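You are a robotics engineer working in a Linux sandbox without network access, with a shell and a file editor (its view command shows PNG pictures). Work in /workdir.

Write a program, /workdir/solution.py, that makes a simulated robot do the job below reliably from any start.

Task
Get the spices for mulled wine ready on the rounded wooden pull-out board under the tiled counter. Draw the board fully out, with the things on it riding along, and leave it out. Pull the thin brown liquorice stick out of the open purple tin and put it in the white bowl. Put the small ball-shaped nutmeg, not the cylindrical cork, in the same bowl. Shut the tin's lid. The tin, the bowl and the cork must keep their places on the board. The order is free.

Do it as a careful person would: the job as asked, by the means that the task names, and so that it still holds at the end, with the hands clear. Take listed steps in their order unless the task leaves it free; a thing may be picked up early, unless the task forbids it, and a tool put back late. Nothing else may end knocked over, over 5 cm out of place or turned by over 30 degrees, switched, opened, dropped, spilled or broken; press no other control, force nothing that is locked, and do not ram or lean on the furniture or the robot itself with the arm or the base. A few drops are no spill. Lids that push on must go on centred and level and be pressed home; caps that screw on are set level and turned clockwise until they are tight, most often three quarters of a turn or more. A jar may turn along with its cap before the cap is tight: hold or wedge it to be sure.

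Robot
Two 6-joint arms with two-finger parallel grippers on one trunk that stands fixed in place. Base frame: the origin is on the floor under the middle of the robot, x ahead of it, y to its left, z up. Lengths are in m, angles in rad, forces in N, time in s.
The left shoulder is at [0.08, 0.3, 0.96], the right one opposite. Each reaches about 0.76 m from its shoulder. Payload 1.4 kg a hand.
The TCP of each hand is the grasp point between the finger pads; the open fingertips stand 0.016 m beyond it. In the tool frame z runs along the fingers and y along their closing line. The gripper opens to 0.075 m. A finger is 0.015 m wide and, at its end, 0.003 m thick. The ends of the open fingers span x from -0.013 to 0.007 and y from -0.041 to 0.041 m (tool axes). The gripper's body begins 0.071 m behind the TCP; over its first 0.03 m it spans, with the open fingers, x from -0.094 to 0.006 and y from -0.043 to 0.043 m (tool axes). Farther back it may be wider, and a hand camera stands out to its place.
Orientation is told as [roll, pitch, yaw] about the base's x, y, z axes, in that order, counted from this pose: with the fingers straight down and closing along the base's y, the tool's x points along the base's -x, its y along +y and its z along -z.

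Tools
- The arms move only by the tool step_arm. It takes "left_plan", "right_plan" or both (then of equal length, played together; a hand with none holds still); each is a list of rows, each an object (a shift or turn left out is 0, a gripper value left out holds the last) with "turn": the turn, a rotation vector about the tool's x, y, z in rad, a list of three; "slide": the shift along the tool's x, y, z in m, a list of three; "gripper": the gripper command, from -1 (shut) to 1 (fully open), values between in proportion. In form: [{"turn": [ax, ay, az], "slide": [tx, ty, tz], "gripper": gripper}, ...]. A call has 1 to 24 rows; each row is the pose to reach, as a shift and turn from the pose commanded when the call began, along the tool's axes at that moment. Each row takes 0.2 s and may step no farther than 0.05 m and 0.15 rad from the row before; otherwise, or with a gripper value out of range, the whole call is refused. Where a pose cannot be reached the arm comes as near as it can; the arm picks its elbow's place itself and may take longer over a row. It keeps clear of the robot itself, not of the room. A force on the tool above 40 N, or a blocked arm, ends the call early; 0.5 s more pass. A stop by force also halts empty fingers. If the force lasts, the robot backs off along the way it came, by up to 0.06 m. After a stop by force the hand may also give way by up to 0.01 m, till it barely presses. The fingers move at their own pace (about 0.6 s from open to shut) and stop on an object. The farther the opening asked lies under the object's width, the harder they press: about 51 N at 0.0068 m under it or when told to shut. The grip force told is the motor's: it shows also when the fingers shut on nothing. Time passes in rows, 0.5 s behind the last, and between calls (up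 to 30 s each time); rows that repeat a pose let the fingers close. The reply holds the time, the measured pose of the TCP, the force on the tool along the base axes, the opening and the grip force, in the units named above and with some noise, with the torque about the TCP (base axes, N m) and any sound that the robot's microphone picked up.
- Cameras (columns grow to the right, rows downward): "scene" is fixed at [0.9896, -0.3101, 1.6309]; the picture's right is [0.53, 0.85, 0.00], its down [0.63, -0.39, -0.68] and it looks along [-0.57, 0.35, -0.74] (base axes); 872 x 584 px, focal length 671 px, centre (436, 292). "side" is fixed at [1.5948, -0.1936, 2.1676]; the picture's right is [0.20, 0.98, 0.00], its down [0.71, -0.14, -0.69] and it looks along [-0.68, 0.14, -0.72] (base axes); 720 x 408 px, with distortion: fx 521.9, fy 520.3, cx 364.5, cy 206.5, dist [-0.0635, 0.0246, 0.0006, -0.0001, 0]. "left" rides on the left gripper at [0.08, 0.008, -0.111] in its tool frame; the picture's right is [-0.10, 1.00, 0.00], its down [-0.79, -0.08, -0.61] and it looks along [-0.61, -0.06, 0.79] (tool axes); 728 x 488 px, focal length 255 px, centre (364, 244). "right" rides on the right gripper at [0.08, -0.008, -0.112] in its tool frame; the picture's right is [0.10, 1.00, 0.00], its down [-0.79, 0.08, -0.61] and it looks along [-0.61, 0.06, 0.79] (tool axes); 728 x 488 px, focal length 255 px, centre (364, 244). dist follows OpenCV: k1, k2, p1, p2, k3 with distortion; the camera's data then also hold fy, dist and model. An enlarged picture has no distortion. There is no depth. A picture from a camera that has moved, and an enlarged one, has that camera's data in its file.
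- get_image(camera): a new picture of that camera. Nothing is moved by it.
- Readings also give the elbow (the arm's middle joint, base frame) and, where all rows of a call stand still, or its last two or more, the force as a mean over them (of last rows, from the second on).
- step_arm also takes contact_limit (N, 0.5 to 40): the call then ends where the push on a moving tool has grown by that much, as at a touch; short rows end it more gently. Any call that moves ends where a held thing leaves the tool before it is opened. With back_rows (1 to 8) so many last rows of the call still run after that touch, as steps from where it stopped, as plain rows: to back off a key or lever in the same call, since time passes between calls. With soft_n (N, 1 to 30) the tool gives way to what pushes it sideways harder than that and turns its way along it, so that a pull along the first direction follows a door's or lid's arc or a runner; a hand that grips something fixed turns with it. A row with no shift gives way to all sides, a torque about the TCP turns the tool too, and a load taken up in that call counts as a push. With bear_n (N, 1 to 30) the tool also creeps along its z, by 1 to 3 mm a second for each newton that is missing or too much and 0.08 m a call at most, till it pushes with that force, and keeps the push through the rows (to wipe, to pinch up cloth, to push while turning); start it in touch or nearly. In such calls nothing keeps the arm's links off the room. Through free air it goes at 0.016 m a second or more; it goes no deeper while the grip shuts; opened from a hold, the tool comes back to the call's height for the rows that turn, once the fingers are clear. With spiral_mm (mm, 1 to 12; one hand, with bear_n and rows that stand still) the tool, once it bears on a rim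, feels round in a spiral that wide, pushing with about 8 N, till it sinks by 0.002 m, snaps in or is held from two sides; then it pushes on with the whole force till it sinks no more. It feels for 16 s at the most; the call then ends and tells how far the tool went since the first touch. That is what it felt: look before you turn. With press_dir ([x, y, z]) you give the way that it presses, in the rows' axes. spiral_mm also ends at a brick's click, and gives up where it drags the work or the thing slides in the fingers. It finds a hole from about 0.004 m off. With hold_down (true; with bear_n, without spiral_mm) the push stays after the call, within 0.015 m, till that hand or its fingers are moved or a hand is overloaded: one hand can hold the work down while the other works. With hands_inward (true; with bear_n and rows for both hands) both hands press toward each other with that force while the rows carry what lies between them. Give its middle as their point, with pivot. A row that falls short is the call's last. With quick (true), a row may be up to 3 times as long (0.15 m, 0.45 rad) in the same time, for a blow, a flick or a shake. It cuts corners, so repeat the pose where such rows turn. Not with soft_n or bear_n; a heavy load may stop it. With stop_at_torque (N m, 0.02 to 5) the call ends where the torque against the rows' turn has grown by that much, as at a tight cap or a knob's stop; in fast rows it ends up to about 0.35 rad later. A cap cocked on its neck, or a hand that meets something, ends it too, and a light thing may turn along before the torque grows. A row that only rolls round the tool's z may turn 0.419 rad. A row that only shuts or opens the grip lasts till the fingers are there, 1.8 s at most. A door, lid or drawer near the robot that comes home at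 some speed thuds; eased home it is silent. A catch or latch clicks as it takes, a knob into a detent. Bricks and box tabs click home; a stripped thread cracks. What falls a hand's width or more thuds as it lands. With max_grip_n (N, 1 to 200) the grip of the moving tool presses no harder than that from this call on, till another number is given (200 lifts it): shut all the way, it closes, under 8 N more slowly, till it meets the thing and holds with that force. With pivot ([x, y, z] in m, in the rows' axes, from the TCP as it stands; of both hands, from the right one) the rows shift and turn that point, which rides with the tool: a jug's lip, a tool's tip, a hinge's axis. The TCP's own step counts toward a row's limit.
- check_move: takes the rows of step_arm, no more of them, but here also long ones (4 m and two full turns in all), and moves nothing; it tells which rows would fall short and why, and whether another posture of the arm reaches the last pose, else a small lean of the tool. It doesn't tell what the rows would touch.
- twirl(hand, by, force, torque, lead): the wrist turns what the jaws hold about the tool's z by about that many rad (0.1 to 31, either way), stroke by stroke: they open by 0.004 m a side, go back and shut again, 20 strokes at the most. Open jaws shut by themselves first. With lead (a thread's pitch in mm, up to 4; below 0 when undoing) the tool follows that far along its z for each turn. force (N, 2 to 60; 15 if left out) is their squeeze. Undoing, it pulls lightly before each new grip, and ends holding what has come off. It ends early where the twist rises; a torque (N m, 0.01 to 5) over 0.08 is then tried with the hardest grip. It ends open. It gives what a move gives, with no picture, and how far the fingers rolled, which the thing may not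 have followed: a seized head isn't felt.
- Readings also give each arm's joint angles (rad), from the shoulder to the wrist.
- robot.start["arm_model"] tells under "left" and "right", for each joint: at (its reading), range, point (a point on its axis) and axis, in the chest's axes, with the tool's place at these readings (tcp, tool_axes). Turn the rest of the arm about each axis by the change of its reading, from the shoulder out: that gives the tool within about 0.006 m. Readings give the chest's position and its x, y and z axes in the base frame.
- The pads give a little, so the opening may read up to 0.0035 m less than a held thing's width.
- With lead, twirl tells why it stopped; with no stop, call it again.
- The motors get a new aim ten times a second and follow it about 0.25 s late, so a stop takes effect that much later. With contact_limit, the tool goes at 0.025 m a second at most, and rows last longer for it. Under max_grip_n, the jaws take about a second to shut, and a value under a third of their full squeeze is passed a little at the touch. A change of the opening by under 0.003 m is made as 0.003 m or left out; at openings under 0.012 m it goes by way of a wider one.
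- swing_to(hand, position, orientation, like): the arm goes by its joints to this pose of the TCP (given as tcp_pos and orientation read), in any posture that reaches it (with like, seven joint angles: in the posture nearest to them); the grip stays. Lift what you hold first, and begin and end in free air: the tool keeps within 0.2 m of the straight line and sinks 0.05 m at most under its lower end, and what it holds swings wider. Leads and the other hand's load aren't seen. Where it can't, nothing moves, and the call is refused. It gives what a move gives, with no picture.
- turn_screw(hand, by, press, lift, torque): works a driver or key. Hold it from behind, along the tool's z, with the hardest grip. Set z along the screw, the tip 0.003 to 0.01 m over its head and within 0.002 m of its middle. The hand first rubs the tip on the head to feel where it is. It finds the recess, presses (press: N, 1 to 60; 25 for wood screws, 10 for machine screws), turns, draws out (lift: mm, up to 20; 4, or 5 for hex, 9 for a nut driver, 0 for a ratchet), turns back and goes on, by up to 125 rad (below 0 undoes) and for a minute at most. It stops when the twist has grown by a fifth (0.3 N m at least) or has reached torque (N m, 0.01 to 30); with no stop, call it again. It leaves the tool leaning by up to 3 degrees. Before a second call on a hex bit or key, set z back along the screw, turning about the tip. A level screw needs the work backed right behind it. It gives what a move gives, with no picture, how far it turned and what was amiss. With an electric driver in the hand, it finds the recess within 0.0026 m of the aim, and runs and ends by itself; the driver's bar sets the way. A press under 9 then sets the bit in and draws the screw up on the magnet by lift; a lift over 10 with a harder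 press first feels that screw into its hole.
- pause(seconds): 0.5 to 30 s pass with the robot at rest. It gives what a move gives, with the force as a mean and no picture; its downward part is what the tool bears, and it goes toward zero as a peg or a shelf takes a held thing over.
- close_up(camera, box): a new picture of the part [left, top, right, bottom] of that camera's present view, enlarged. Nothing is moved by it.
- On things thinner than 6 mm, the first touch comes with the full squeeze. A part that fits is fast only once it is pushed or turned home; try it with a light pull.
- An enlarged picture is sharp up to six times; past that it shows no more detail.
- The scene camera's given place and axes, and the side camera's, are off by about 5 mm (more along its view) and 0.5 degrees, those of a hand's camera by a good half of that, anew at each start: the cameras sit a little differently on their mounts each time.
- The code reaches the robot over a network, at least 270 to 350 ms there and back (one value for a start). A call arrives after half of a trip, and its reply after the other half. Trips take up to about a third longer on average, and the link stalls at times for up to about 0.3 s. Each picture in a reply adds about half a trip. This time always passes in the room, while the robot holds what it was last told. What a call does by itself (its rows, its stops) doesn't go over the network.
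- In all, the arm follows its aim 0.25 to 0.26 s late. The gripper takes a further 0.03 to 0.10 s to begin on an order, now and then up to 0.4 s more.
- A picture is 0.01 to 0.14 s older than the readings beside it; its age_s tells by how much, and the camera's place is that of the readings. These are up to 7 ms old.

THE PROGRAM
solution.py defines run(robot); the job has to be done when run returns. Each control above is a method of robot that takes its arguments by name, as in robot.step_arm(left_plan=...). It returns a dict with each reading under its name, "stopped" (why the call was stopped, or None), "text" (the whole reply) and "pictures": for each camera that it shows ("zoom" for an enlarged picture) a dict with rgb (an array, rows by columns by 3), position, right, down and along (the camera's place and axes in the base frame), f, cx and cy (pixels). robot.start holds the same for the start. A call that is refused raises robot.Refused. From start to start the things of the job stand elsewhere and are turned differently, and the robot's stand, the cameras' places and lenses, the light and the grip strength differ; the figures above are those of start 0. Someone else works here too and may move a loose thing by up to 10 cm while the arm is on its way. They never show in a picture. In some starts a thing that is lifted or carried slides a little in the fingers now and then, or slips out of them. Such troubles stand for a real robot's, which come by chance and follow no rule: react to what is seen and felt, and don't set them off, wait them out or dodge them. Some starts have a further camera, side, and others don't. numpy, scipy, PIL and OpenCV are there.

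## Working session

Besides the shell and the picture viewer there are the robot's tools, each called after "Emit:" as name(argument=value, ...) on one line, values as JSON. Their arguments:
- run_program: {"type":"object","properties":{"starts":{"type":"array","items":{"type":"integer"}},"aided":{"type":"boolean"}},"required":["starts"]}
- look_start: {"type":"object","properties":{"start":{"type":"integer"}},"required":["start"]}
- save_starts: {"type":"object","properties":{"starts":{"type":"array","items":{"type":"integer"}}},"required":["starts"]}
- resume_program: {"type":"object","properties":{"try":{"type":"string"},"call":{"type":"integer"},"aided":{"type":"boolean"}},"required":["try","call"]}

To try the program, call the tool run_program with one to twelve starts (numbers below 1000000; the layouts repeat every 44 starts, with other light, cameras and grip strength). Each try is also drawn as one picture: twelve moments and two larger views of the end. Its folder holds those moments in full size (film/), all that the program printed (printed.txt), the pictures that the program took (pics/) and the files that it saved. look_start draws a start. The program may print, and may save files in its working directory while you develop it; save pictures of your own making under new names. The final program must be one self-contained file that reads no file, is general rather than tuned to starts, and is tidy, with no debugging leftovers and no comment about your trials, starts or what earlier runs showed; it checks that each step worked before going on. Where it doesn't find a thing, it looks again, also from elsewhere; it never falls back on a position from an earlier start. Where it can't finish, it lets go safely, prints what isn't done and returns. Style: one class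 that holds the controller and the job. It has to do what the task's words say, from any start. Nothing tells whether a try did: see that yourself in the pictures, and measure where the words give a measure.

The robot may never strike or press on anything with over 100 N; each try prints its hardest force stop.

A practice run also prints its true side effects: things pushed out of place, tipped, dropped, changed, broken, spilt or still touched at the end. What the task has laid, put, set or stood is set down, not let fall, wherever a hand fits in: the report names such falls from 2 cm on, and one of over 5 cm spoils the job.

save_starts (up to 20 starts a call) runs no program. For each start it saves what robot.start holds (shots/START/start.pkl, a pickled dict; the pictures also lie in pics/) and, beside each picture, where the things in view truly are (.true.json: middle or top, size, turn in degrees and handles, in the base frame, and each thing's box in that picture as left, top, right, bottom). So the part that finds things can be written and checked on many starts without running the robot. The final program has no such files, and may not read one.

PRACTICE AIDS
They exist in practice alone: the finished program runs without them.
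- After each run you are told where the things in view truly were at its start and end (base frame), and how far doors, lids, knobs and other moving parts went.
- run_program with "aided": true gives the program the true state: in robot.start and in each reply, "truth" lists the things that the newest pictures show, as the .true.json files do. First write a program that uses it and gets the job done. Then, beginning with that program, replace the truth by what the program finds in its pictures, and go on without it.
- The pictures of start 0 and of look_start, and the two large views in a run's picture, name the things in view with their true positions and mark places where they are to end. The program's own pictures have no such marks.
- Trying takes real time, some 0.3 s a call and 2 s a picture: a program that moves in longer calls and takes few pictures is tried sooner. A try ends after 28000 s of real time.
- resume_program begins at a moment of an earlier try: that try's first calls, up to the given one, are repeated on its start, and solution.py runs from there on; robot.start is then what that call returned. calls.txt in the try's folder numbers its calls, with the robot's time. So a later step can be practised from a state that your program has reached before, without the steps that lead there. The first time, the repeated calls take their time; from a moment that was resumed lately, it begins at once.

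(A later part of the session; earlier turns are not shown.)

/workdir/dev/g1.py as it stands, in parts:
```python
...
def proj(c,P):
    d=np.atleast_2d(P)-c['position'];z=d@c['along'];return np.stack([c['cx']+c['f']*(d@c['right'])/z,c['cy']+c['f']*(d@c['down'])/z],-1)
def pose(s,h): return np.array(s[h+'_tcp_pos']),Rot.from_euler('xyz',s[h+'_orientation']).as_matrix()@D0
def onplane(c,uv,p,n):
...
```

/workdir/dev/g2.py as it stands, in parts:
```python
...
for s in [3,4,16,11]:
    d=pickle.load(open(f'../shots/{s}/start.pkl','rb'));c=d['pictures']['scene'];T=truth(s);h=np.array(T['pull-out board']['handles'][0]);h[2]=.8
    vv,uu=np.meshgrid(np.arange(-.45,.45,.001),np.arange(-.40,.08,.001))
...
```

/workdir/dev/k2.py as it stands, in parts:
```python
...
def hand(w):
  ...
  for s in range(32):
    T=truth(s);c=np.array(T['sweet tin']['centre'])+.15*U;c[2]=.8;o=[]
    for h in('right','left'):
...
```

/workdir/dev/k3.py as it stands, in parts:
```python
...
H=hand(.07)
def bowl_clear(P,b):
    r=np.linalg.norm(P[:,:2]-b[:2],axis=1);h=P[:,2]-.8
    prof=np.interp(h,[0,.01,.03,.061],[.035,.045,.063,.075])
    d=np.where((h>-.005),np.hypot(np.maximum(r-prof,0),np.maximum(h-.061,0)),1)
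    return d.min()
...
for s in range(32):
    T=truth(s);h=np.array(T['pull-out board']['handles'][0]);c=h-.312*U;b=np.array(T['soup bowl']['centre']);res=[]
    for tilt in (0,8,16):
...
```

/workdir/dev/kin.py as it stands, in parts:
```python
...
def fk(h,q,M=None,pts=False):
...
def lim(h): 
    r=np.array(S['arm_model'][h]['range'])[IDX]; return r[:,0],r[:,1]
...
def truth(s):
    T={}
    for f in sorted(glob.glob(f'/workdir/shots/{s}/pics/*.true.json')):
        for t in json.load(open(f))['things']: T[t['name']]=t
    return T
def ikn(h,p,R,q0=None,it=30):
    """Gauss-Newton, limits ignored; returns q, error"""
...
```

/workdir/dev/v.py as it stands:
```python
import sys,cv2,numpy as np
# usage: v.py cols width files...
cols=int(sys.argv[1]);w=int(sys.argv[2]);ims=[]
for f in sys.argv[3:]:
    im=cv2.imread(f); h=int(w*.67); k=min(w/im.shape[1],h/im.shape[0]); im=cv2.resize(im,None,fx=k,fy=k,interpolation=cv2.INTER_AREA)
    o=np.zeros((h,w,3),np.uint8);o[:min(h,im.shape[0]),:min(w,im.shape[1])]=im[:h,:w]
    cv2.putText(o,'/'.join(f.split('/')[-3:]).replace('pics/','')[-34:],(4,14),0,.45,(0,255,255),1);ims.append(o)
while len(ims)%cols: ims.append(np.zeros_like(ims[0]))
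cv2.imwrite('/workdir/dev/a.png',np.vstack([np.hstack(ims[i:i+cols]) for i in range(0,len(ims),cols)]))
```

```bash
cd /workdir/dev; cat > base.py <<'E'
import numpy as np, pickle, cv2, os, time
from scipy.spatial.transform import Rotation as Rot
np.set_printoptions(precision=4,suppress=True,linewidth=200)
D0=np.diag([-1.,1,-1])
U=np.array([-1,-1,0])/2**.5; V=np.array([1,-1,0])/2**.5; Z=np.array([0,0,1.])
IDX=[0,1,3,4,5,6]
def rv(v): return Rot.from_rotvec(v).as_matrix()
def lg(R): return Rot.from_matrix(R).as_rotvec()
def frame(z,x):
    z=np.array(z,float);z/=np.linalg.norm(z);x=np.array(x,float);x-=z*(x@z);x/=np.linalg.norm(x)
    return np.stack([x,np.cross(z,x),z],1)
def tilted(xdir,deg):
    a=np.radians(deg);xdir=np.array(xdir)/np.linalg.norm(xdir)
    return frame(-Z*np.cos(a)-xdir*np.sin(a),xdir)
import kin
from k2 import hand
from k3b import bowl_clear
class J:
    def __init__(s,r):
        s.r=r; s.s=r.start; s.n=0; s.T={}; s.tr(r.start)
    def tr(s,o):
        for t in o.get('truth',[]): s.T[t['name']]=t
    def c(s,n): return np.array(s.T[n]['centre'])
    def pose(s,h): return np.array(s.s[h+'_tcp_pos']),Rot.from_euler('xyz',s.s[h+'_orientation']).as_matrix()@D0
    def q(s,h): return np.array(s.s[h+'_joint angles'])[IDX]
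    def step(s,h,rows,tag='',**kw):
        s.s=s.r.step_arm(**{h+'_plan':rows},**kw); s.tr(s.s)
        extra=[l for l in s.s['text'].split('\n') if not l.startswith(('left_','right_','time_s','chest','right joints','left joints'))]
        print(tag,h,'t',s.s['time_s'],'p',s.s[h+'_tcp_pos'],'F',s.s[h+'_force'],'M',s.s[h+'_torque'],'w',s.s[h+'_gripper_width'],s.s[h+'_grasp_force'],'stop',s.s['stopped'],extra,'board',s.T['pull-out board']['now'],'lid',s.T['sweet tin lid']['now'],'tin',s.T['sweet tin']['centre'])
    def follow(s,h,path,g=None,step=.03,turn=.12,tag='',**kw):
        dense=[s.pose(h)]
        for p,R in path:
            p0,R0=dense[-1];w=lg(R0.T@R);n=int(max(1,np.ceil(np.linalg.norm(p-p0)/step),np.ceil(np.linalg.norm(w)/turn)))
            dense+=[(p0+(p-p0)*k/n,R0@rv(w*k/n)) for k in range(1,n+1)]
        for i in range(0,len(dense)-1,20):
            p0,R0=dense[i]
            rows=[dict(slide=list(R0.T@(p-p0)),turn=list(lg(R0.T@R))) for p,R in dense[i+1:i+21]]
            if g is not None:
                for r in rows:r['gripper']=g
            s.step(h,rows,tag,**kw)
            if s.s['stopped']:break
        p1,R1=s.pose(h);print('    err',p1-path[-1][0],lg(R1@path[-1][1].T))
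    def go(s,h,p,R,**kw): s.follow(h,[(p,R)],**kw)
    def travel(s,h,p,R,**kw):
        q0=s.q(h);q1,e=kin.ikn(h,p,R,q0);n=int(np.ceil(np.abs(q1-q0).max()/.1))+1
        s.follow(h,[kin.fk(h,q0+(q1-q0)*k/n) for k in range(1,n)]+[(p,R)],step=.04,**kw)
    def grip(s,h,w,**kw): s.step(h,[dict(gripper=2*w/.075-1)],'grip',**kw)
    def pic(s,cam,tag=''):
        o=s.r.get_image(camera=cam);s.tr(o);s.keep(o,tag);return o
    def zoom(s,cam,p,half,tag=''):
        c=s.r.start['pictures'][cam]; d=p-c['position']; z=d@c['along']
        u=c['cx']+c['f']*(d@c['right'])/z; v=c['cy']+c['f']*(d@c['down'])/z; k=c['f']*half/z;H,W=c['rgb'].shape[:2]
        o=s.r.close_up(camera=cam,box=[max(0,int(u-k*1.5)),max(0,int(v-k)),min(W,int(u+k*1.5)),min(H,int(v+k))]);s.tr(o); s.keep(o,tag); return o
    def keep(s,o,tag):
        o=dict(o); o['last']={k:v for k,v in s.s.items() if k!='pictures'};o['T']=dict(s.T);o['tag']=tag
        pickle.dump(o,open(f'o{s.n:03d}.pkl','wb')); s.n+=1
    def edge_grip(s):
        h=np.array(s.T['pull-out board']['handles'][0]);c=h-.312*U;b=s.c('soup bowl');H=hand(.07);lo,hi=kin.lim('right');res=[]
        for tilt in (0,6,12):
          for phi in range(-10,46,5):
            e=np.cos(np.radians(phi))*U+np.sin(np.radians(phi))*V
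            for dl in (-30,-20,-10,0,10,20):
                a=np.radians(45+phi+dl);t=np.radians(tilt);z=np.array([np.cos(a)*np.cos(t),np.sin(a)*np.cos(t),-np.sin(t)]);R=frame(z,np.cross(Z,z))
                p=c+e*(.312-.022);cl=bowl_clear(H@R.T+p,b)
                if cl<.02:continue
                q=np.array([0,1.3,1.7,-1.4,.8,1.57]);m=9
                for pp in (p+.07*e,p,p+.165*U,p+.15*U+.05*e):
                    q,er=kin.ikn('right',pp,R,q,12);m=min(m,(q-lo).min(),(hi-q).min(),q[2]-.6,-1 if er>1e-3 else 9)
                    if m<0:break
                if m>0.02:res.append((min(m,.12)*.1+min(cl,.04)-tilt*.0008-abs(dl)*.0001,tilt,phi,dl,p,R,e))
        best=max(res,key=lambda r:r[0]);print('edge grip',best[:4]);return best[4:]
E
sed -n '/^def bowl_clear/,/return d.min/p' k3.py | sed '1i import numpy as np' > k3b.py
cat > ../solution.py <<'E'
import sys; sys.path.insert(0,'/workdir/dev')
from base import *
def run(robot):
    j=J(robot);h='right'
    p,R,e=j.edge_grip()
    j.travel(h,p+.07*e+[0,0,.0],R); j.go(h,p+.07*e,R)
    j.pic(h,'pre'); j.zoom('scene',p,.12)
    j.go(h,p,R,step=.01,contact_limit=10)
    j.pic(h,'in'); j.zoom('scene',p,.12)
    j.grip(h,0)
    j.zoom('scene',p,.12)
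    for k in range(7):
        p0,R0=j.pose(h)
        j.go(h,p0+.03*U,R0,step=.01)
        if j.s['stopped']:break
    j.pic(h,'out');j.pic('scene')
    j.grip(h,.075)
    p0,R0=j.pose(h)
    j.go(h,p0+.06*e,R0)
    j.pic(h,'back')
    h='left';t=j.c('sweet tin')
    for tv,dz,dv in [(45,.17,-.08),(30,.16,-.04),(30,.12,-.02),(45,.12,-.04),(20,.14,-.06)]:
        R=tilted(-V,tv);p=np.r_[t[:2],.8+dz]+dv*V
        j.go(h,p,R,g=-.2);j.pic(h,'hover')
    j.pic('scene')
E
```

```text
(no output)
```

Emit:
run_program(starts=[0,4,22], aided=true)

```text
start 0: the program ran to its end; ended at 41 s after 33 calls; force stops 1, the hardest at 40 N; side effects: none; picture: runs/005_start0/film.png
truly, at the start (base frame, m): pull-out board middle [0.799, 0.215, 0.786], slid to 0.05 (shut 0.0, open 0.2); liquorice root middle [0.552, 0.176, 0.809], turned -45.0 degrees; soup bowl middle [0.656, -0.044, 0.83], turned -140.0 degrees; nutmeg middle [0.492, 0.091, 0.809], turned -161.0 degrees; sweet tin lid middle [0.501, 0.125, 0.918], turned to 110.0 degrees (shut 0.0, open 110.0); sweet tin middle [0.556, 0.18, 0.832], turned 135.0 degrees
truly, at the end (base frame, m): pull-out board middle [0.693, 0.109, 0.786], slid to 0.1997 (shut 0.0, open 0.2); liquorice root middle [0.446, 0.07, 0.809], turned -45.0 degrees; soup bowl middle [0.55, -0.15, 0.83], turned -140.0 degrees; nutmeg middle [0.386, -0.015, 0.809], turned -161.0 degrees; sweet tin lid middle [0.395, 0.019, 0.918], turned to 110.0 degrees (shut 0.0, open 110.0); sweet tin middle [0.45, 0.073, 0.832], turned 135.0 degrees; cork middle [0.641, -0.089, 0.821], turned -45.0 degrees
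truly, parts that move: pull-out board slides from 0 (shut) to 200 (open) mm: 50 at the start, 50 to 200 on the way, 199.7 at the end; sweet tin lid turns from 0 (shut) to 110 (open) degrees: 110 at the start, 110 to 110 on the way, 110 at the end
32]
    err [ 0. -0. -0.] [-0.     0.004  0.   ]
 right t 23.8 p [0.4309, -0.1501, 0.7781] F [14.8, 18.5, -1.4] M [2.23, 0.05, 0.55] w 0.0296 51.2 stop None [] board 0.2 lid 110.0 tin [0.449, 0.073, 0.832]
    err [ 0.009  0.011 -0.   ] [-0.005  0.008  0.   ]
 right t 25.4 p [0.428, -0.1548, 0.7782] F [0.8, 0.4, 0.0] M [0.72, -0.25, -0.2] w 0.0298 51.2 stop stopped in row 3 (right hand): the force on the tool passed its limit at 40 N (the readings are from after the stop); the commanded pose is now the measured one ['stops so far: 1, the hardest at 40 N', 'stopped in row 3 (right hand): the force on the tool passed its limit at 40 N (the readings are from after the stop); the commanded pose is now the measured one'] board 0.1997 lid 110.0 tin [0.45, 0.073, 0.832]
    err [0.018 0.017 0.   ] [-0.016  0.016 -0.016]
grip right t 27.7 p [0.4263, -0.155, 0.7774] F [0.0, 0.7, -1.3] M [0.0, 0.04, 0.01] w 0.0746 0.1 stop None ['stops so far: 1, the hardest at 40 N'] board 0.1997 lid 110.0 tin [0.45, 0.073, 0.832]
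 right t 29.1 p [0.3837, -0.198, 0.776] F [0.5, 2.4, -4.1] M [-0.04, -0.04, -0.09] w 0.0746 0.0 stop None ['stops so far: 1, the hardest at 40 N'] board 0.1997 lid 110.0 tin [0.45, 0.073, 0.832]
    err [-0.    -0.001 -0.001] [0.001 0.002 0.   ]
 left t 32.4 p [0.3944, 0.1318, 0.9687] F [5.1, -1.1, 2.0] M [0.06, 0.09, 0.13] w 0.0296 0.1 stop None ['stops so far: 1, the hardest at 40 N'] board 0.1997 lid 110.0 tin [0.45, 0.073, 0.832]
    err [ 0.001  0.002 -0.001] [0.001 0.01  0.011]
 left t 34.3 p [0.4189, 0.0999, 0.9618] F [-5.9, 3.5, -3.2] M [-0.11, -0.06, -0.05] w 0.0296 0.2 stop None ['stops so far: 1, the hardest at 40 N'] board 0.1997 lid 110.0 tin [0.45, 0.073, 0.832]
    err [-0.003 -0.001  0.002] [-0.002 -0.015 -0.014]
 left t 36.0 p [0.4372, 0.0866, 0.925] F [3.3, -1.5, 2.1] M [0.04, 0.1, -0.1] w 0.0296 0.1 stop None ['stops so far: 1, the hardest at 40 N'] board 0.1997 lid 110.0 tin [0.45, 0.073, 0.832]
    err [ 0.001 -0.001  0.005] [-0.001 -0.004  0.   ]
 left t 38.0 p [0.4218, 0.0996, 0.9135] F [6.1, -3.0, 0.5] M [0.05, 0.07, -0.05] w 0.0296 0.0 stop None ['stops so far: 1, the hardest at 40 N'] board 0.1997 lid 110.0 tin [0.45, 0.073, 0.832]
    err [ 0.    -0.002 -0.007] [ 0.011  0.013 -0.001]
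 left t 40.0 p [0.4056, 0.1173, 0.9422] F [-6.8, 3.0, -3.3] M [-0.07, -0.02, 0.04] w 0.0296 0.1 stop None ['stops so far: 1, the hardest at 40 N'] board 0.1997 lid 110.0 tin [0.45, 0.073, 0.832]
    err [-0.002  0.002  0.002] [-0.016 -0.004  0.003]

start 4: the program ran to its end; ended at 43 s after 33 calls; force stops 0; side effects: none; picture: runs/005_start4/film.png
truly, at the start (base frame, m): pull-out board middle [0.834, 0.179, 0.786], slid to 0.05 (shut 0.0, open 0.2); liquorice root middle [0.658, 0.071, 0.809], turned -45.0 degrees; soup bowl middle [0.697, -0.088, 0.83], turned -45.0 degrees; nutmeg middle [0.525, 0.083, 0.809], turned 130.0 degrees; sweet tin lid middle [0.606, 0.019, 0.918], turned to 110.0 degrees (shut 0.0, open 110.0); sweet tin middle [0.661, 0.074, 0.832], turned 135.0 degrees
truly, at the end (base frame, m): pull-out board middle [0.728, 0.073, 0.786], slid to 0.2 (shut 0.0, open 0.2); liquorice root middle [0.551, -0.036, 0.809], turned -45.0 degrees; soup bowl middle [0.59, -0.195, 0.83], turned -45.0 degrees; nutmeg middle [0.419, -0.024, 0.809], turned 130.0 degrees; sweet tin lid middle [0.5, -0.087, 0.918], turned to 110.0 degrees (shut 0.0, open 110.0); sweet tin middle [0.555, -0.032, 0.832], turned 135.0 degrees; cork middle [0.746, -0.195, 0.821], turned -45.0 degrees
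truly, parts that move: pull-out board slides from 0 (shut) to 200 (open) mm: 50 at the start, 50 to 200 on the way, 200 at the end; sweet tin lid turns from 0 (shut) to 110 (open) degrees: 110 at the start, 110 to 110 on the way, 110 at the end
 -0.    -0.   ] [-0.003  0.003 -0.002]
 right t 20.1 p [0.5204, -0.1339, 0.7845] F [7.9, 4.6, -2.6] M [2.32, -0.49, 0.01] w 0.0331 53.6 stop None [] board 0.1294 lid 110.0 tin [0.605, 0.018, 0.832]
    err [ 0.001  0.    -0.001] [-0.002  0.006  0.003]
 right t 21.5 p [0.4994, -0.1552, 0.7841] F [7.5, 5.3, -2.4] M [2.4, -0.52, -0.16] w 0.0331 54.1 stop None [] board 0.1591 lid 110.0 tin [0.584, -0.003, 0.832]
    err [ 0. -0. -0.] [-0.001  0.004 -0.001]
 right t 23.0 p [0.4784, -0.1764, 0.7839] F [8.4, 5.7, -5.0] M [2.51, -0.59, -0.24] w 0.0334 55.0 stop None [] board 0.1886 lid 110.0 tin [0.563, -0.024, 0.832]
    err [ 0.  0. -0.] [-0.003  0.007  0.004]
 right t 24.4 p [0.4677, -0.1863, 0.7828] F [18.9, 15.5, -6.2] M [2.64, -0.25, 0.32] w 0.0334 56.0 stop None [] board 0.2 lid 110.0 tin [0.555, -0.032, 0.832]
    err [ 0.011  0.011 -0.001] [-0.006  0.007 -0.003]
 right t 26.4 p [0.448, -0.2062, 0.7847] F [15.1, 16.9, -5.8] M [0.73, 0.38, -0.12] w 0.0289 56.5 stop None [] board 0.2 lid 110.0 tin [0.555, -0.032, 0.832]
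    err [0.002 0.001 0.002] [-0.023 -0.012  0.005]
grip right t 29.1 p [0.4484, -0.2049, 0.7842] F [0.8, 0.6, 0.9] M [-0.05, 0.02, -0.02] w 0.0749 0.1 stop None [] board 0.2 lid 110.0 tin [0.555, -0.032, 0.832]
 right t 30.5 p [0.3883, -0.2658, 0.7767] F [1.8, 0.7, -4.3] M [-0.06, -0.02, -0.07] w 0.0749 0.0 stop None [] board 0.2 lid 110.0 tin [0.555, -0.032, 0.832]
    err [-0.018 -0.018 -0.008] [-0.006 -0.025  0.016]
 left t 34.1 p [0.4966, 0.0256, 0.9705] F [-7.5, 4.0, -2.7] M [0.03, -0.02, 0.04] w 0.0304 0.1 stop None [] board 0.2 lid 110.0 tin [0.555, -0.032, 0.832]
    err [-0.002  0.001  0.   ] [0.003 0.001 0.01 ]
 left t 36.1 p [0.5288, -0.0068, 0.9671] F [-10.0, 7.3, -4.7] M [-0.14, -0.02, 0.03] w 0.0304 0.0 stop None [] board 0.2 lid 110.0 tin [0.555, -0.032, 0.832]
    err [ 0.002 -0.003  0.007] [-0.024 -0.018 -0.011]
 left t 37.9 p [0.5364, -0.0141, 0.9094] F [-9.4, 7.1, -2.1] M [0.03, 0.08, -0.08] w 0.0304 0.1 stop None [] board 0.2 lid 110.0 tin [0.555, -0.032, 0.832]
    err [-0.004  0.004 -0.011] [ 0.024  0.021 -0.003]
 left t 39.8 p [0.5303, -0.0058, 0.9115] F [9.0, -5.8, 0.6] M [0.12, 0.06, -0.03] w 0.0304 0.0 stop None [] board 0.2 lid 110.0 tin [0.555, -0.032, 0.832]
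    err [ 0.004 -0.002 -0.009] [0.02  0.011 0.005]
 left t 42.0 p [0.5153, 0.0095, 0.9564] F [-4.6, 2.5, 1.3] M [-0.09, -0.02, 0.03] w 0.0304 0.1 stop None [] board 0.2 lid 110.0 tin [0.555, -0.032, 0.832]
    err [ 0.003 -0.001  0.016] [-0.065 -0.058  0.003]

start 22: the program ran to its end; ended at 43 s after 33 calls; force stops 1, the hardest at 46 N; side effects: none; picture: runs/005_start22/film.png
truly, at the start (base frame, m): pull-out board middle [0.834, 0.109, 0.786], slid to 0.05 (shut 0.0, open 0.2); liquorice root middle [0.636, 0.021, 0.809], turned -45.0 degrees; soup bowl middle [0.675, -0.138, 0.83], turned -45.0 degrees; nutmeg middle [0.501, -0.005, 0.809], turned -136.0 degrees; sweet tin lid middle [0.585, -0.03, 0.918], turned to 110.0 degrees (shut 0.0, open 110.0); sweet tin middle [0.64, 0.025, 0.832], turned 135.0 degrees
truly, at the end (base frame, m): pull-out board middle [0.728, 0.003, 0.786], slid to 0.1999 (shut 0.0, open 0.2); liquorice root middle [0.53, -0.085, 0.809], turned -45.0 degrees; soup bowl middle [0.569, -0.244, 0.83], turned -45.0 degrees; nutmeg middle [0.395, -0.111, 0.809], turned -136.0 degrees; sweet tin lid middle [0.479, -0.137, 0.918], turned to 110.0 degrees (shut 0.0, open 110.0); sweet tin middle [0.534, -0.082, 0.832], turned 135.0 degrees; cork middle [0.725, -0.244, 0.821], turned -45.0 degrees
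truly, parts that move: pull-out board slides from 0 (shut) to 200 (open) mm: 50 at the start, 50 to 200 on the way, 199.9 at the end; sweet tin lid turns from 0 (shut) to 110 (open) degrees: 110 at the start, 110 to 110 on the way, 110 at the end
d pose is now the measured one ['stops so far: 1, the hardest at 46 N', 'stopped in row 3 (right hand): the force on the tool passed its limit at 46 N (the readings are from after the stop); the commanded pose is now the measured one'] board 0.1999 lid 110.0 tin [0.534, -0.082, 0.832]
    err [0.022 0.021 0.001] [-0.025  0.026  0.015]
grip right t 28.8 p [0.4524, -0.24, 0.7864] F [-1.4, 0.3, 0.2] M [0.01, -0.02, -0.02] w 0.0751 0.1 stop None ['stops so far: 1, the hardest at 46 N'] board 0.1999 lid 110.0 tin [0.534, -0.082, 0.832]
 right t 30.1 p [0.4008, -0.28, 0.7801] F [-0.9, 3.0, -1.7] M [-0.1, 0.0, -0.07] w 0.0751 0.0 stop None ['stops so far: 1, the hardest at 46 N'] board 0.1999 lid 110.0 tin [0.534, -0.082, 0.832]
    err [-0.006 -0.001 -0.006] [-0.007  0.027 -0.011]
 left t 33.8 p [0.475, -0.0222, 0.9714] F [-6.7, 5.0, -2.2] M [0.0, 0.02, 0.01] w 0.0301 0.1 stop None ['stops so far: 1, the hardest at 46 N'] board 0.1999 lid 110.0 tin [0.534, -0.082, 0.832]
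    err [-0.002  0.003  0.001] [0.003 0.004 0.016]
 left t 35.8 p [0.5038, -0.0516, 0.9596] F [-2.1, 2.1, -0.5] M [-0.05, 0.07, -0.02] w 0.0301 0.0 stop None ["left hand out of reach, approached as far as the arm can: row 3 (row 3: the arm can't take that pose from this posture; short by 0.004 m and 0.017 rad)", 'stops so far: 1, the hardest at 46 N'] board 0.1999 lid 110.0 tin [0.534, -0.082, 0.832]
    err [-0.002  0.002 -0.   ] [-0.017 -0.008 -0.011]
 left t 37.5 p [0.5117, -0.061, 0.9447] F [-3.6, 2.9, -0.6] M [-0.06, -0.03, -0.03] w 0.0301 0.1 stop None ["left hand out of reach, approached as far as the arm can: row 2 (row 2: the arm can't take that pose from this posture; short by 0.023 m and 0.017 rad)", 'stops so far: 1, the hardest at 46 N'] board 0.1999 lid 110.0 tin [0.534, -0.082, 0.832]
    err [-0.008  0.007  0.025] [-0.022 -0.019 -0.012]
 left t 39.3 p [0.5054, -0.0546, 0.9093] F [5.0, -4.1, 0.8] M [0.03, 0.01, -0.04] w 0.0301 0.1 stop None ['stops so far: 1, the hardest at 46 N'] board 0.1999 lid 110.0 tin [0.534, -0.082, 0.832]
    err [-0.    -0.001 -0.011] [ 0.02   0.004 -0.001]
 left t 41.5 p [0.4902, -0.0395, 0.9346] F [2.0, -1.1, 1.1] M [0.04, 0.07, -0.02] w 0.0301 0.0 stop None ["left hand out of reach, approached as far as the arm can: row 4 (row 4: the arm can't take that pose from this posture; short by 0.007 m and 0.087 rad)", 'stops so far: 1, the hardest at 46 N'] board 0.1999 lid 110.0 tin [0.534, -0.082, 0.832]
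    err [-0.001  0.    -0.005] [-0.059 -0.044  0.003]
```

```bash
cd /workdir; for s in 0 22; do grep -v '^    err' runs/005_start$s/printed.txt | head -14 | cut -c1-150; done; ls runs/005_start0/pics | grep png | tr '\n' ' '; cd runs; python3 ../dev/v.py 3 620 $(ls 005_start0/pics/*_right.png | sed -n 2,3p) $(ls 005_start0/pics/*_zoom.png | sed -n 3p) $(ls 005_start0/pics/*_left.png | sed -n '2,4p') $(ls 005_start22/pics/*_right.png | sed -n 2p) $(ls 005_start22/pics/*_left.png | sed -n '3p;5p')
```

```text
edge grip (np.float64(0.03279518121651602), 6, 0, 20)
 right t 4.9 p [0.5472, -0.1124, 0.7858] F [1.4, -0.2, 1.2] M [-0.03, 0.02, -0.03] w 0.075 0.0 stop None [] board 0.05 lid 110.0 tin [0.556, 0.18, 0.8
 right t 6.8 p [0.4992, -0.0906, 0.7905] F [-0.4, -1.4, 4.0] M [-0.06, 0.06, -0.03] w 0.075 0.0 stop None [] board 0.05 lid 110.0 tin [0.556, 0.18, 0.
 right t 7.9 p [0.4948, -0.0885, 0.7864] F [-0.5, -1.5, 5.1] M [-0.1, 0.05, -0.04] w 0.075 0.2 stop None [] board 0.05 lid 110.0 tin [0.556, 0.18, 0.8
 right t 12.4 p [0.5401, -0.0388, 0.7865] F [-3.2, -1.4, 3.4] M [0.03, -0.08, 0.05] w 0.075 0.1 stop None [] board 0.05 lid 110.0 tin [0.556, 0.18, 0.
grip right t 14.8 p [0.5388, -0.0388, 0.7786] F [-0.9, -1.4, -0.1] M [1.89, -0.15, 0.57] w 0.0296 51.0 stop None [] board 0.05 lid 110.0 tin [0.556, 0
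 right t 16.7 p [0.526, -0.0551, 0.7788] F [8.3, 4.8, -0.8] M [1.62, 0.0, 0.37] w 0.0294 50.9 stop None [] board 0.0695 lid 110.0 tin [0.542, 0.166, 0
 right t 18.1 p [0.5052, -0.0761, 0.7784] F [6.9, 6.5, -0.7] M [1.95, -0.1, -0.02] w 0.0294 51.1 stop None [] board 0.0986 lid 110.0 tin [0.521, 0.145
 right t 19.6 p [0.485, -0.0968, 0.7784] F [6.4, 6.5, -0.9] M [1.9, -0.07, -0.15] w 0.0294 51.6 stop None [] board 0.1272 lid 110.0 tin [0.501, 0.125,
 right t 21.0 p [0.4641, -0.1179, 0.7786] F [6.3, 6.8, -1.8] M [2.05, -0.08, -0.19] w 0.0296 51.0 stop None [] board 0.1565 lid 110.0 tin [0.48, 0.104
 right t 22.4 p [0.443, -0.1395, 0.7784] F [5.0, 8.0, -0.4] M [1.95, -0.07, -0.35] w 0.0296 51.0 stop None [] board 0.1864 lid 110.0 tin [0.459, 0.083
 right t 23.8 p [0.4309, -0.1501, 0.7781] F [14.8, 18.5, -1.4] M [2.23, 0.05, 0.55] w 0.0296 51.2 stop None [] board 0.2 lid 110.0 tin [0.449, 0.073, 
 right t 25.4 p [0.428, -0.1548, 0.7782] F [0.8, 0.4, 0.0] M [0.72, -0.25, -0.2] w 0.0298 51.2 stop stopped in row 3 (right hand): the force on the to
grip right t 27.7 p [0.4263, -0.155, 0.7774] F [0.0, 0.7, -1.3] M [0.0, 0.04, 0.01] w 0.0746 0.1 stop None ['stops so far: 1, the hardest at 40 N'] bo
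edge grip (np.float64(0.04188666283421945), 6, -5, 20)
 right t 5.2 p [0.5547, -0.1807, 0.7888] F [1.0, 0.4, 3.1] M [-0.01, 0.07, 0.01] w 0.0751 0.1 stop None [] board 0.05 lid 110.0 tin [0.64, 0.025, 0.83
 right t 7.0 p [0.5119, -0.1698, 0.7899] F [-2.1, 0.7, 4.9] M [-0.03, 0.06, -0.09] w 0.0751 0.1 stop None [] board 0.05 lid 110.0 tin [0.64, 0.025, 0.
 right t 8.1 p [0.5081, -0.172, 0.7857] F [-1.4, 1.1, 3.4] M [0.0, 0.02, -0.08] w 0.0751 0.1 stop None [] board 0.05 lid 110.0 tin [0.64, 0.025, 0.832
 right t 12.8 p [0.5606, -0.1296, 0.7883] F [-3.1, -0.4, 3.3] M [-0.01, -0.11, 0.06] w 0.0751 0.0 stop None [] board 0.05 lid 110.0 tin [0.64, 0.025, 
grip right t 15.2 p [0.5602, -0.1295, 0.7874] F [-1.5, -0.2, 0.3] M [2.2, -0.83, 0.24] w 0.0301 58.2 stop None [] board 0.05 lid 110.0 tin [0.64, 0.02
 right t 17.2 p [0.5469, -0.1459, 0.7874] F [10.5, 2.8, -1.8] M [2.5, -0.75, 0.59] w 0.0297 57.9 stop None [] board 0.0696 lid 110.0 tin [0.626, 0.011
 right t 18.6 p [0.5257, -0.1669, 0.7872] F [10.2, 4.0, -1.6] M [2.67, -0.86, 0.41] w 0.0297 58.2 stop None [] board 0.0991 lid 110.0 tin [0.605, -0.0
 right t 20.1 p [0.5051, -0.1878, 0.7868] F [9.1, 4.4, -2.3] M [2.91, -1.01, 0.23] w 0.0299 58.2 stop None [] board 0.1283 lid 110.0 tin [0.585, -0.03
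 right t 21.5 p [0.4846, -0.2084, 0.7866] F [6.9, 5.5, -1.1] M [2.69, -1.06, -0.3] w 0.0301 58.5 stop None [] board 0.157 lid 110.0 tin [0.564, -0.051
 right t 23.0 p [0.4632, -0.2296, 0.7863] F [6.7, 7.7, -0.8] M [2.49, -1.1, -0.78] w 0.0302 57.6 stop None [] board 0.1867 lid 110.0 tin [0.543, -0.07
 right t 24.4 p [0.4513, -0.2403, 0.7853] F [18.1, 13.9, -2.7] M [2.66, -0.55, 0.39] w 0.031 58.1 stop None [] board 0.2 lid 110.0 tin [0.533, -0.082,
 right t 25.9 p [0.4524, -0.2407, 0.7859] F [2.4, 2.1, -0.5] M [1.62, -0.65, -0.42] w 0.0324 58.0 stop stopped in row 3 (right hand): the force on the
grip right t 28.8 p [0.4524, -0.24, 0.7864] F [-1.4, 0.3, 0.2] M [0.01, -0.02, -0.02] w 0.0751 0.1 stop None ['stops so far: 1, the hardest at 46 N'] 
000_left.png 000_right.png 000_scene.png 000_side.png 005_right.png 006_zoom.png 009_right.png 010_zoom.png 012_zoom.png 022_right.png 023_scene.png 026_right.png 029_left.png 031_left.png 033_left.png 036_left.png 038_left.png 039_scene.png 
```

View /workdir/dev/a.png

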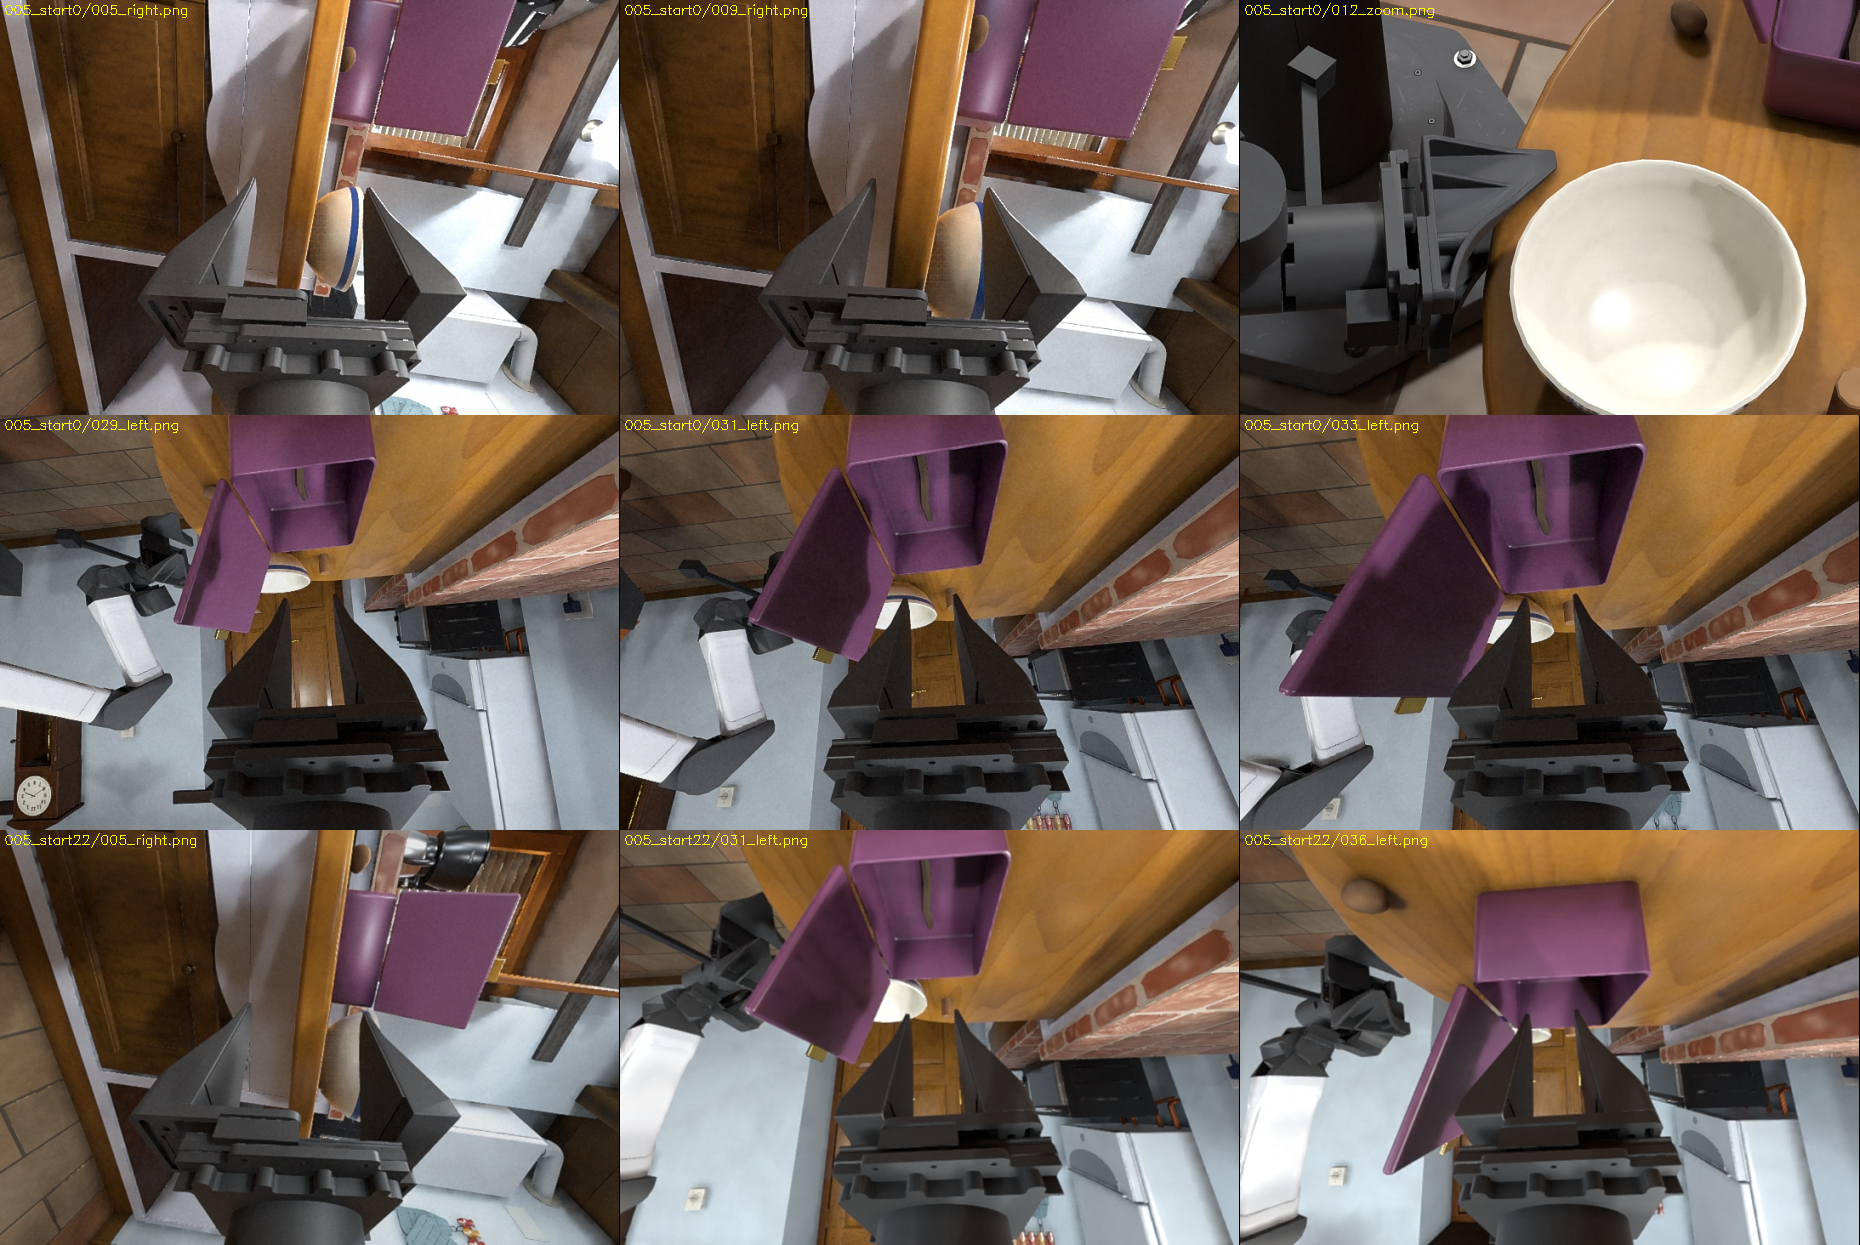

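```bash
cd /workdir/dev; cat > p1.py <<'E'
from g1 import *
def purple(rgb):
    f=cv2.GaussianBlur(rgb.astype(np.float32),(0,0),.8);r,g,b=f[...,0],f[...,1],f[...,2]
    return np.minimum(r-g,2*(b-g))/(f.max(-1)+15)
if __name__=='__main__':
  out=[]
  for s in range(32):
    d=pickle.load(open(f'../shots/{s}/start.pkl','rb'));c=d['pictures']['scene'];T=truth(s)
    u=proj(c,np.array(T['sweet tin']['centre'])+[-.02,-.02,.04])[0].astype(int)
    im=cv2.copyMakeBorder(c['rgb'],200,200,200,200,0)[u[1]+80:u[1]+320,u[0]+80:u[0]+320]
    m=purple(im);o=im[:,:,::-1].copy()
    for th,col in((.07,(0,255,0)),(.18,(0,255,255))):
        cs,_=cv2.findContours((m>th).astype(np.uint8),cv2.RETR_LIST,cv2.CHAIN_APPROX_NONE);cv2.drawContours(o,cs,-1,col,1)
    out.append(o)
  cv2.imwrite('a.png',np.vstack([np.hstack(out[i:i+8]) for i in range(0,32,8)]))
E
python3 p1.py
```

```text
(no output)
```

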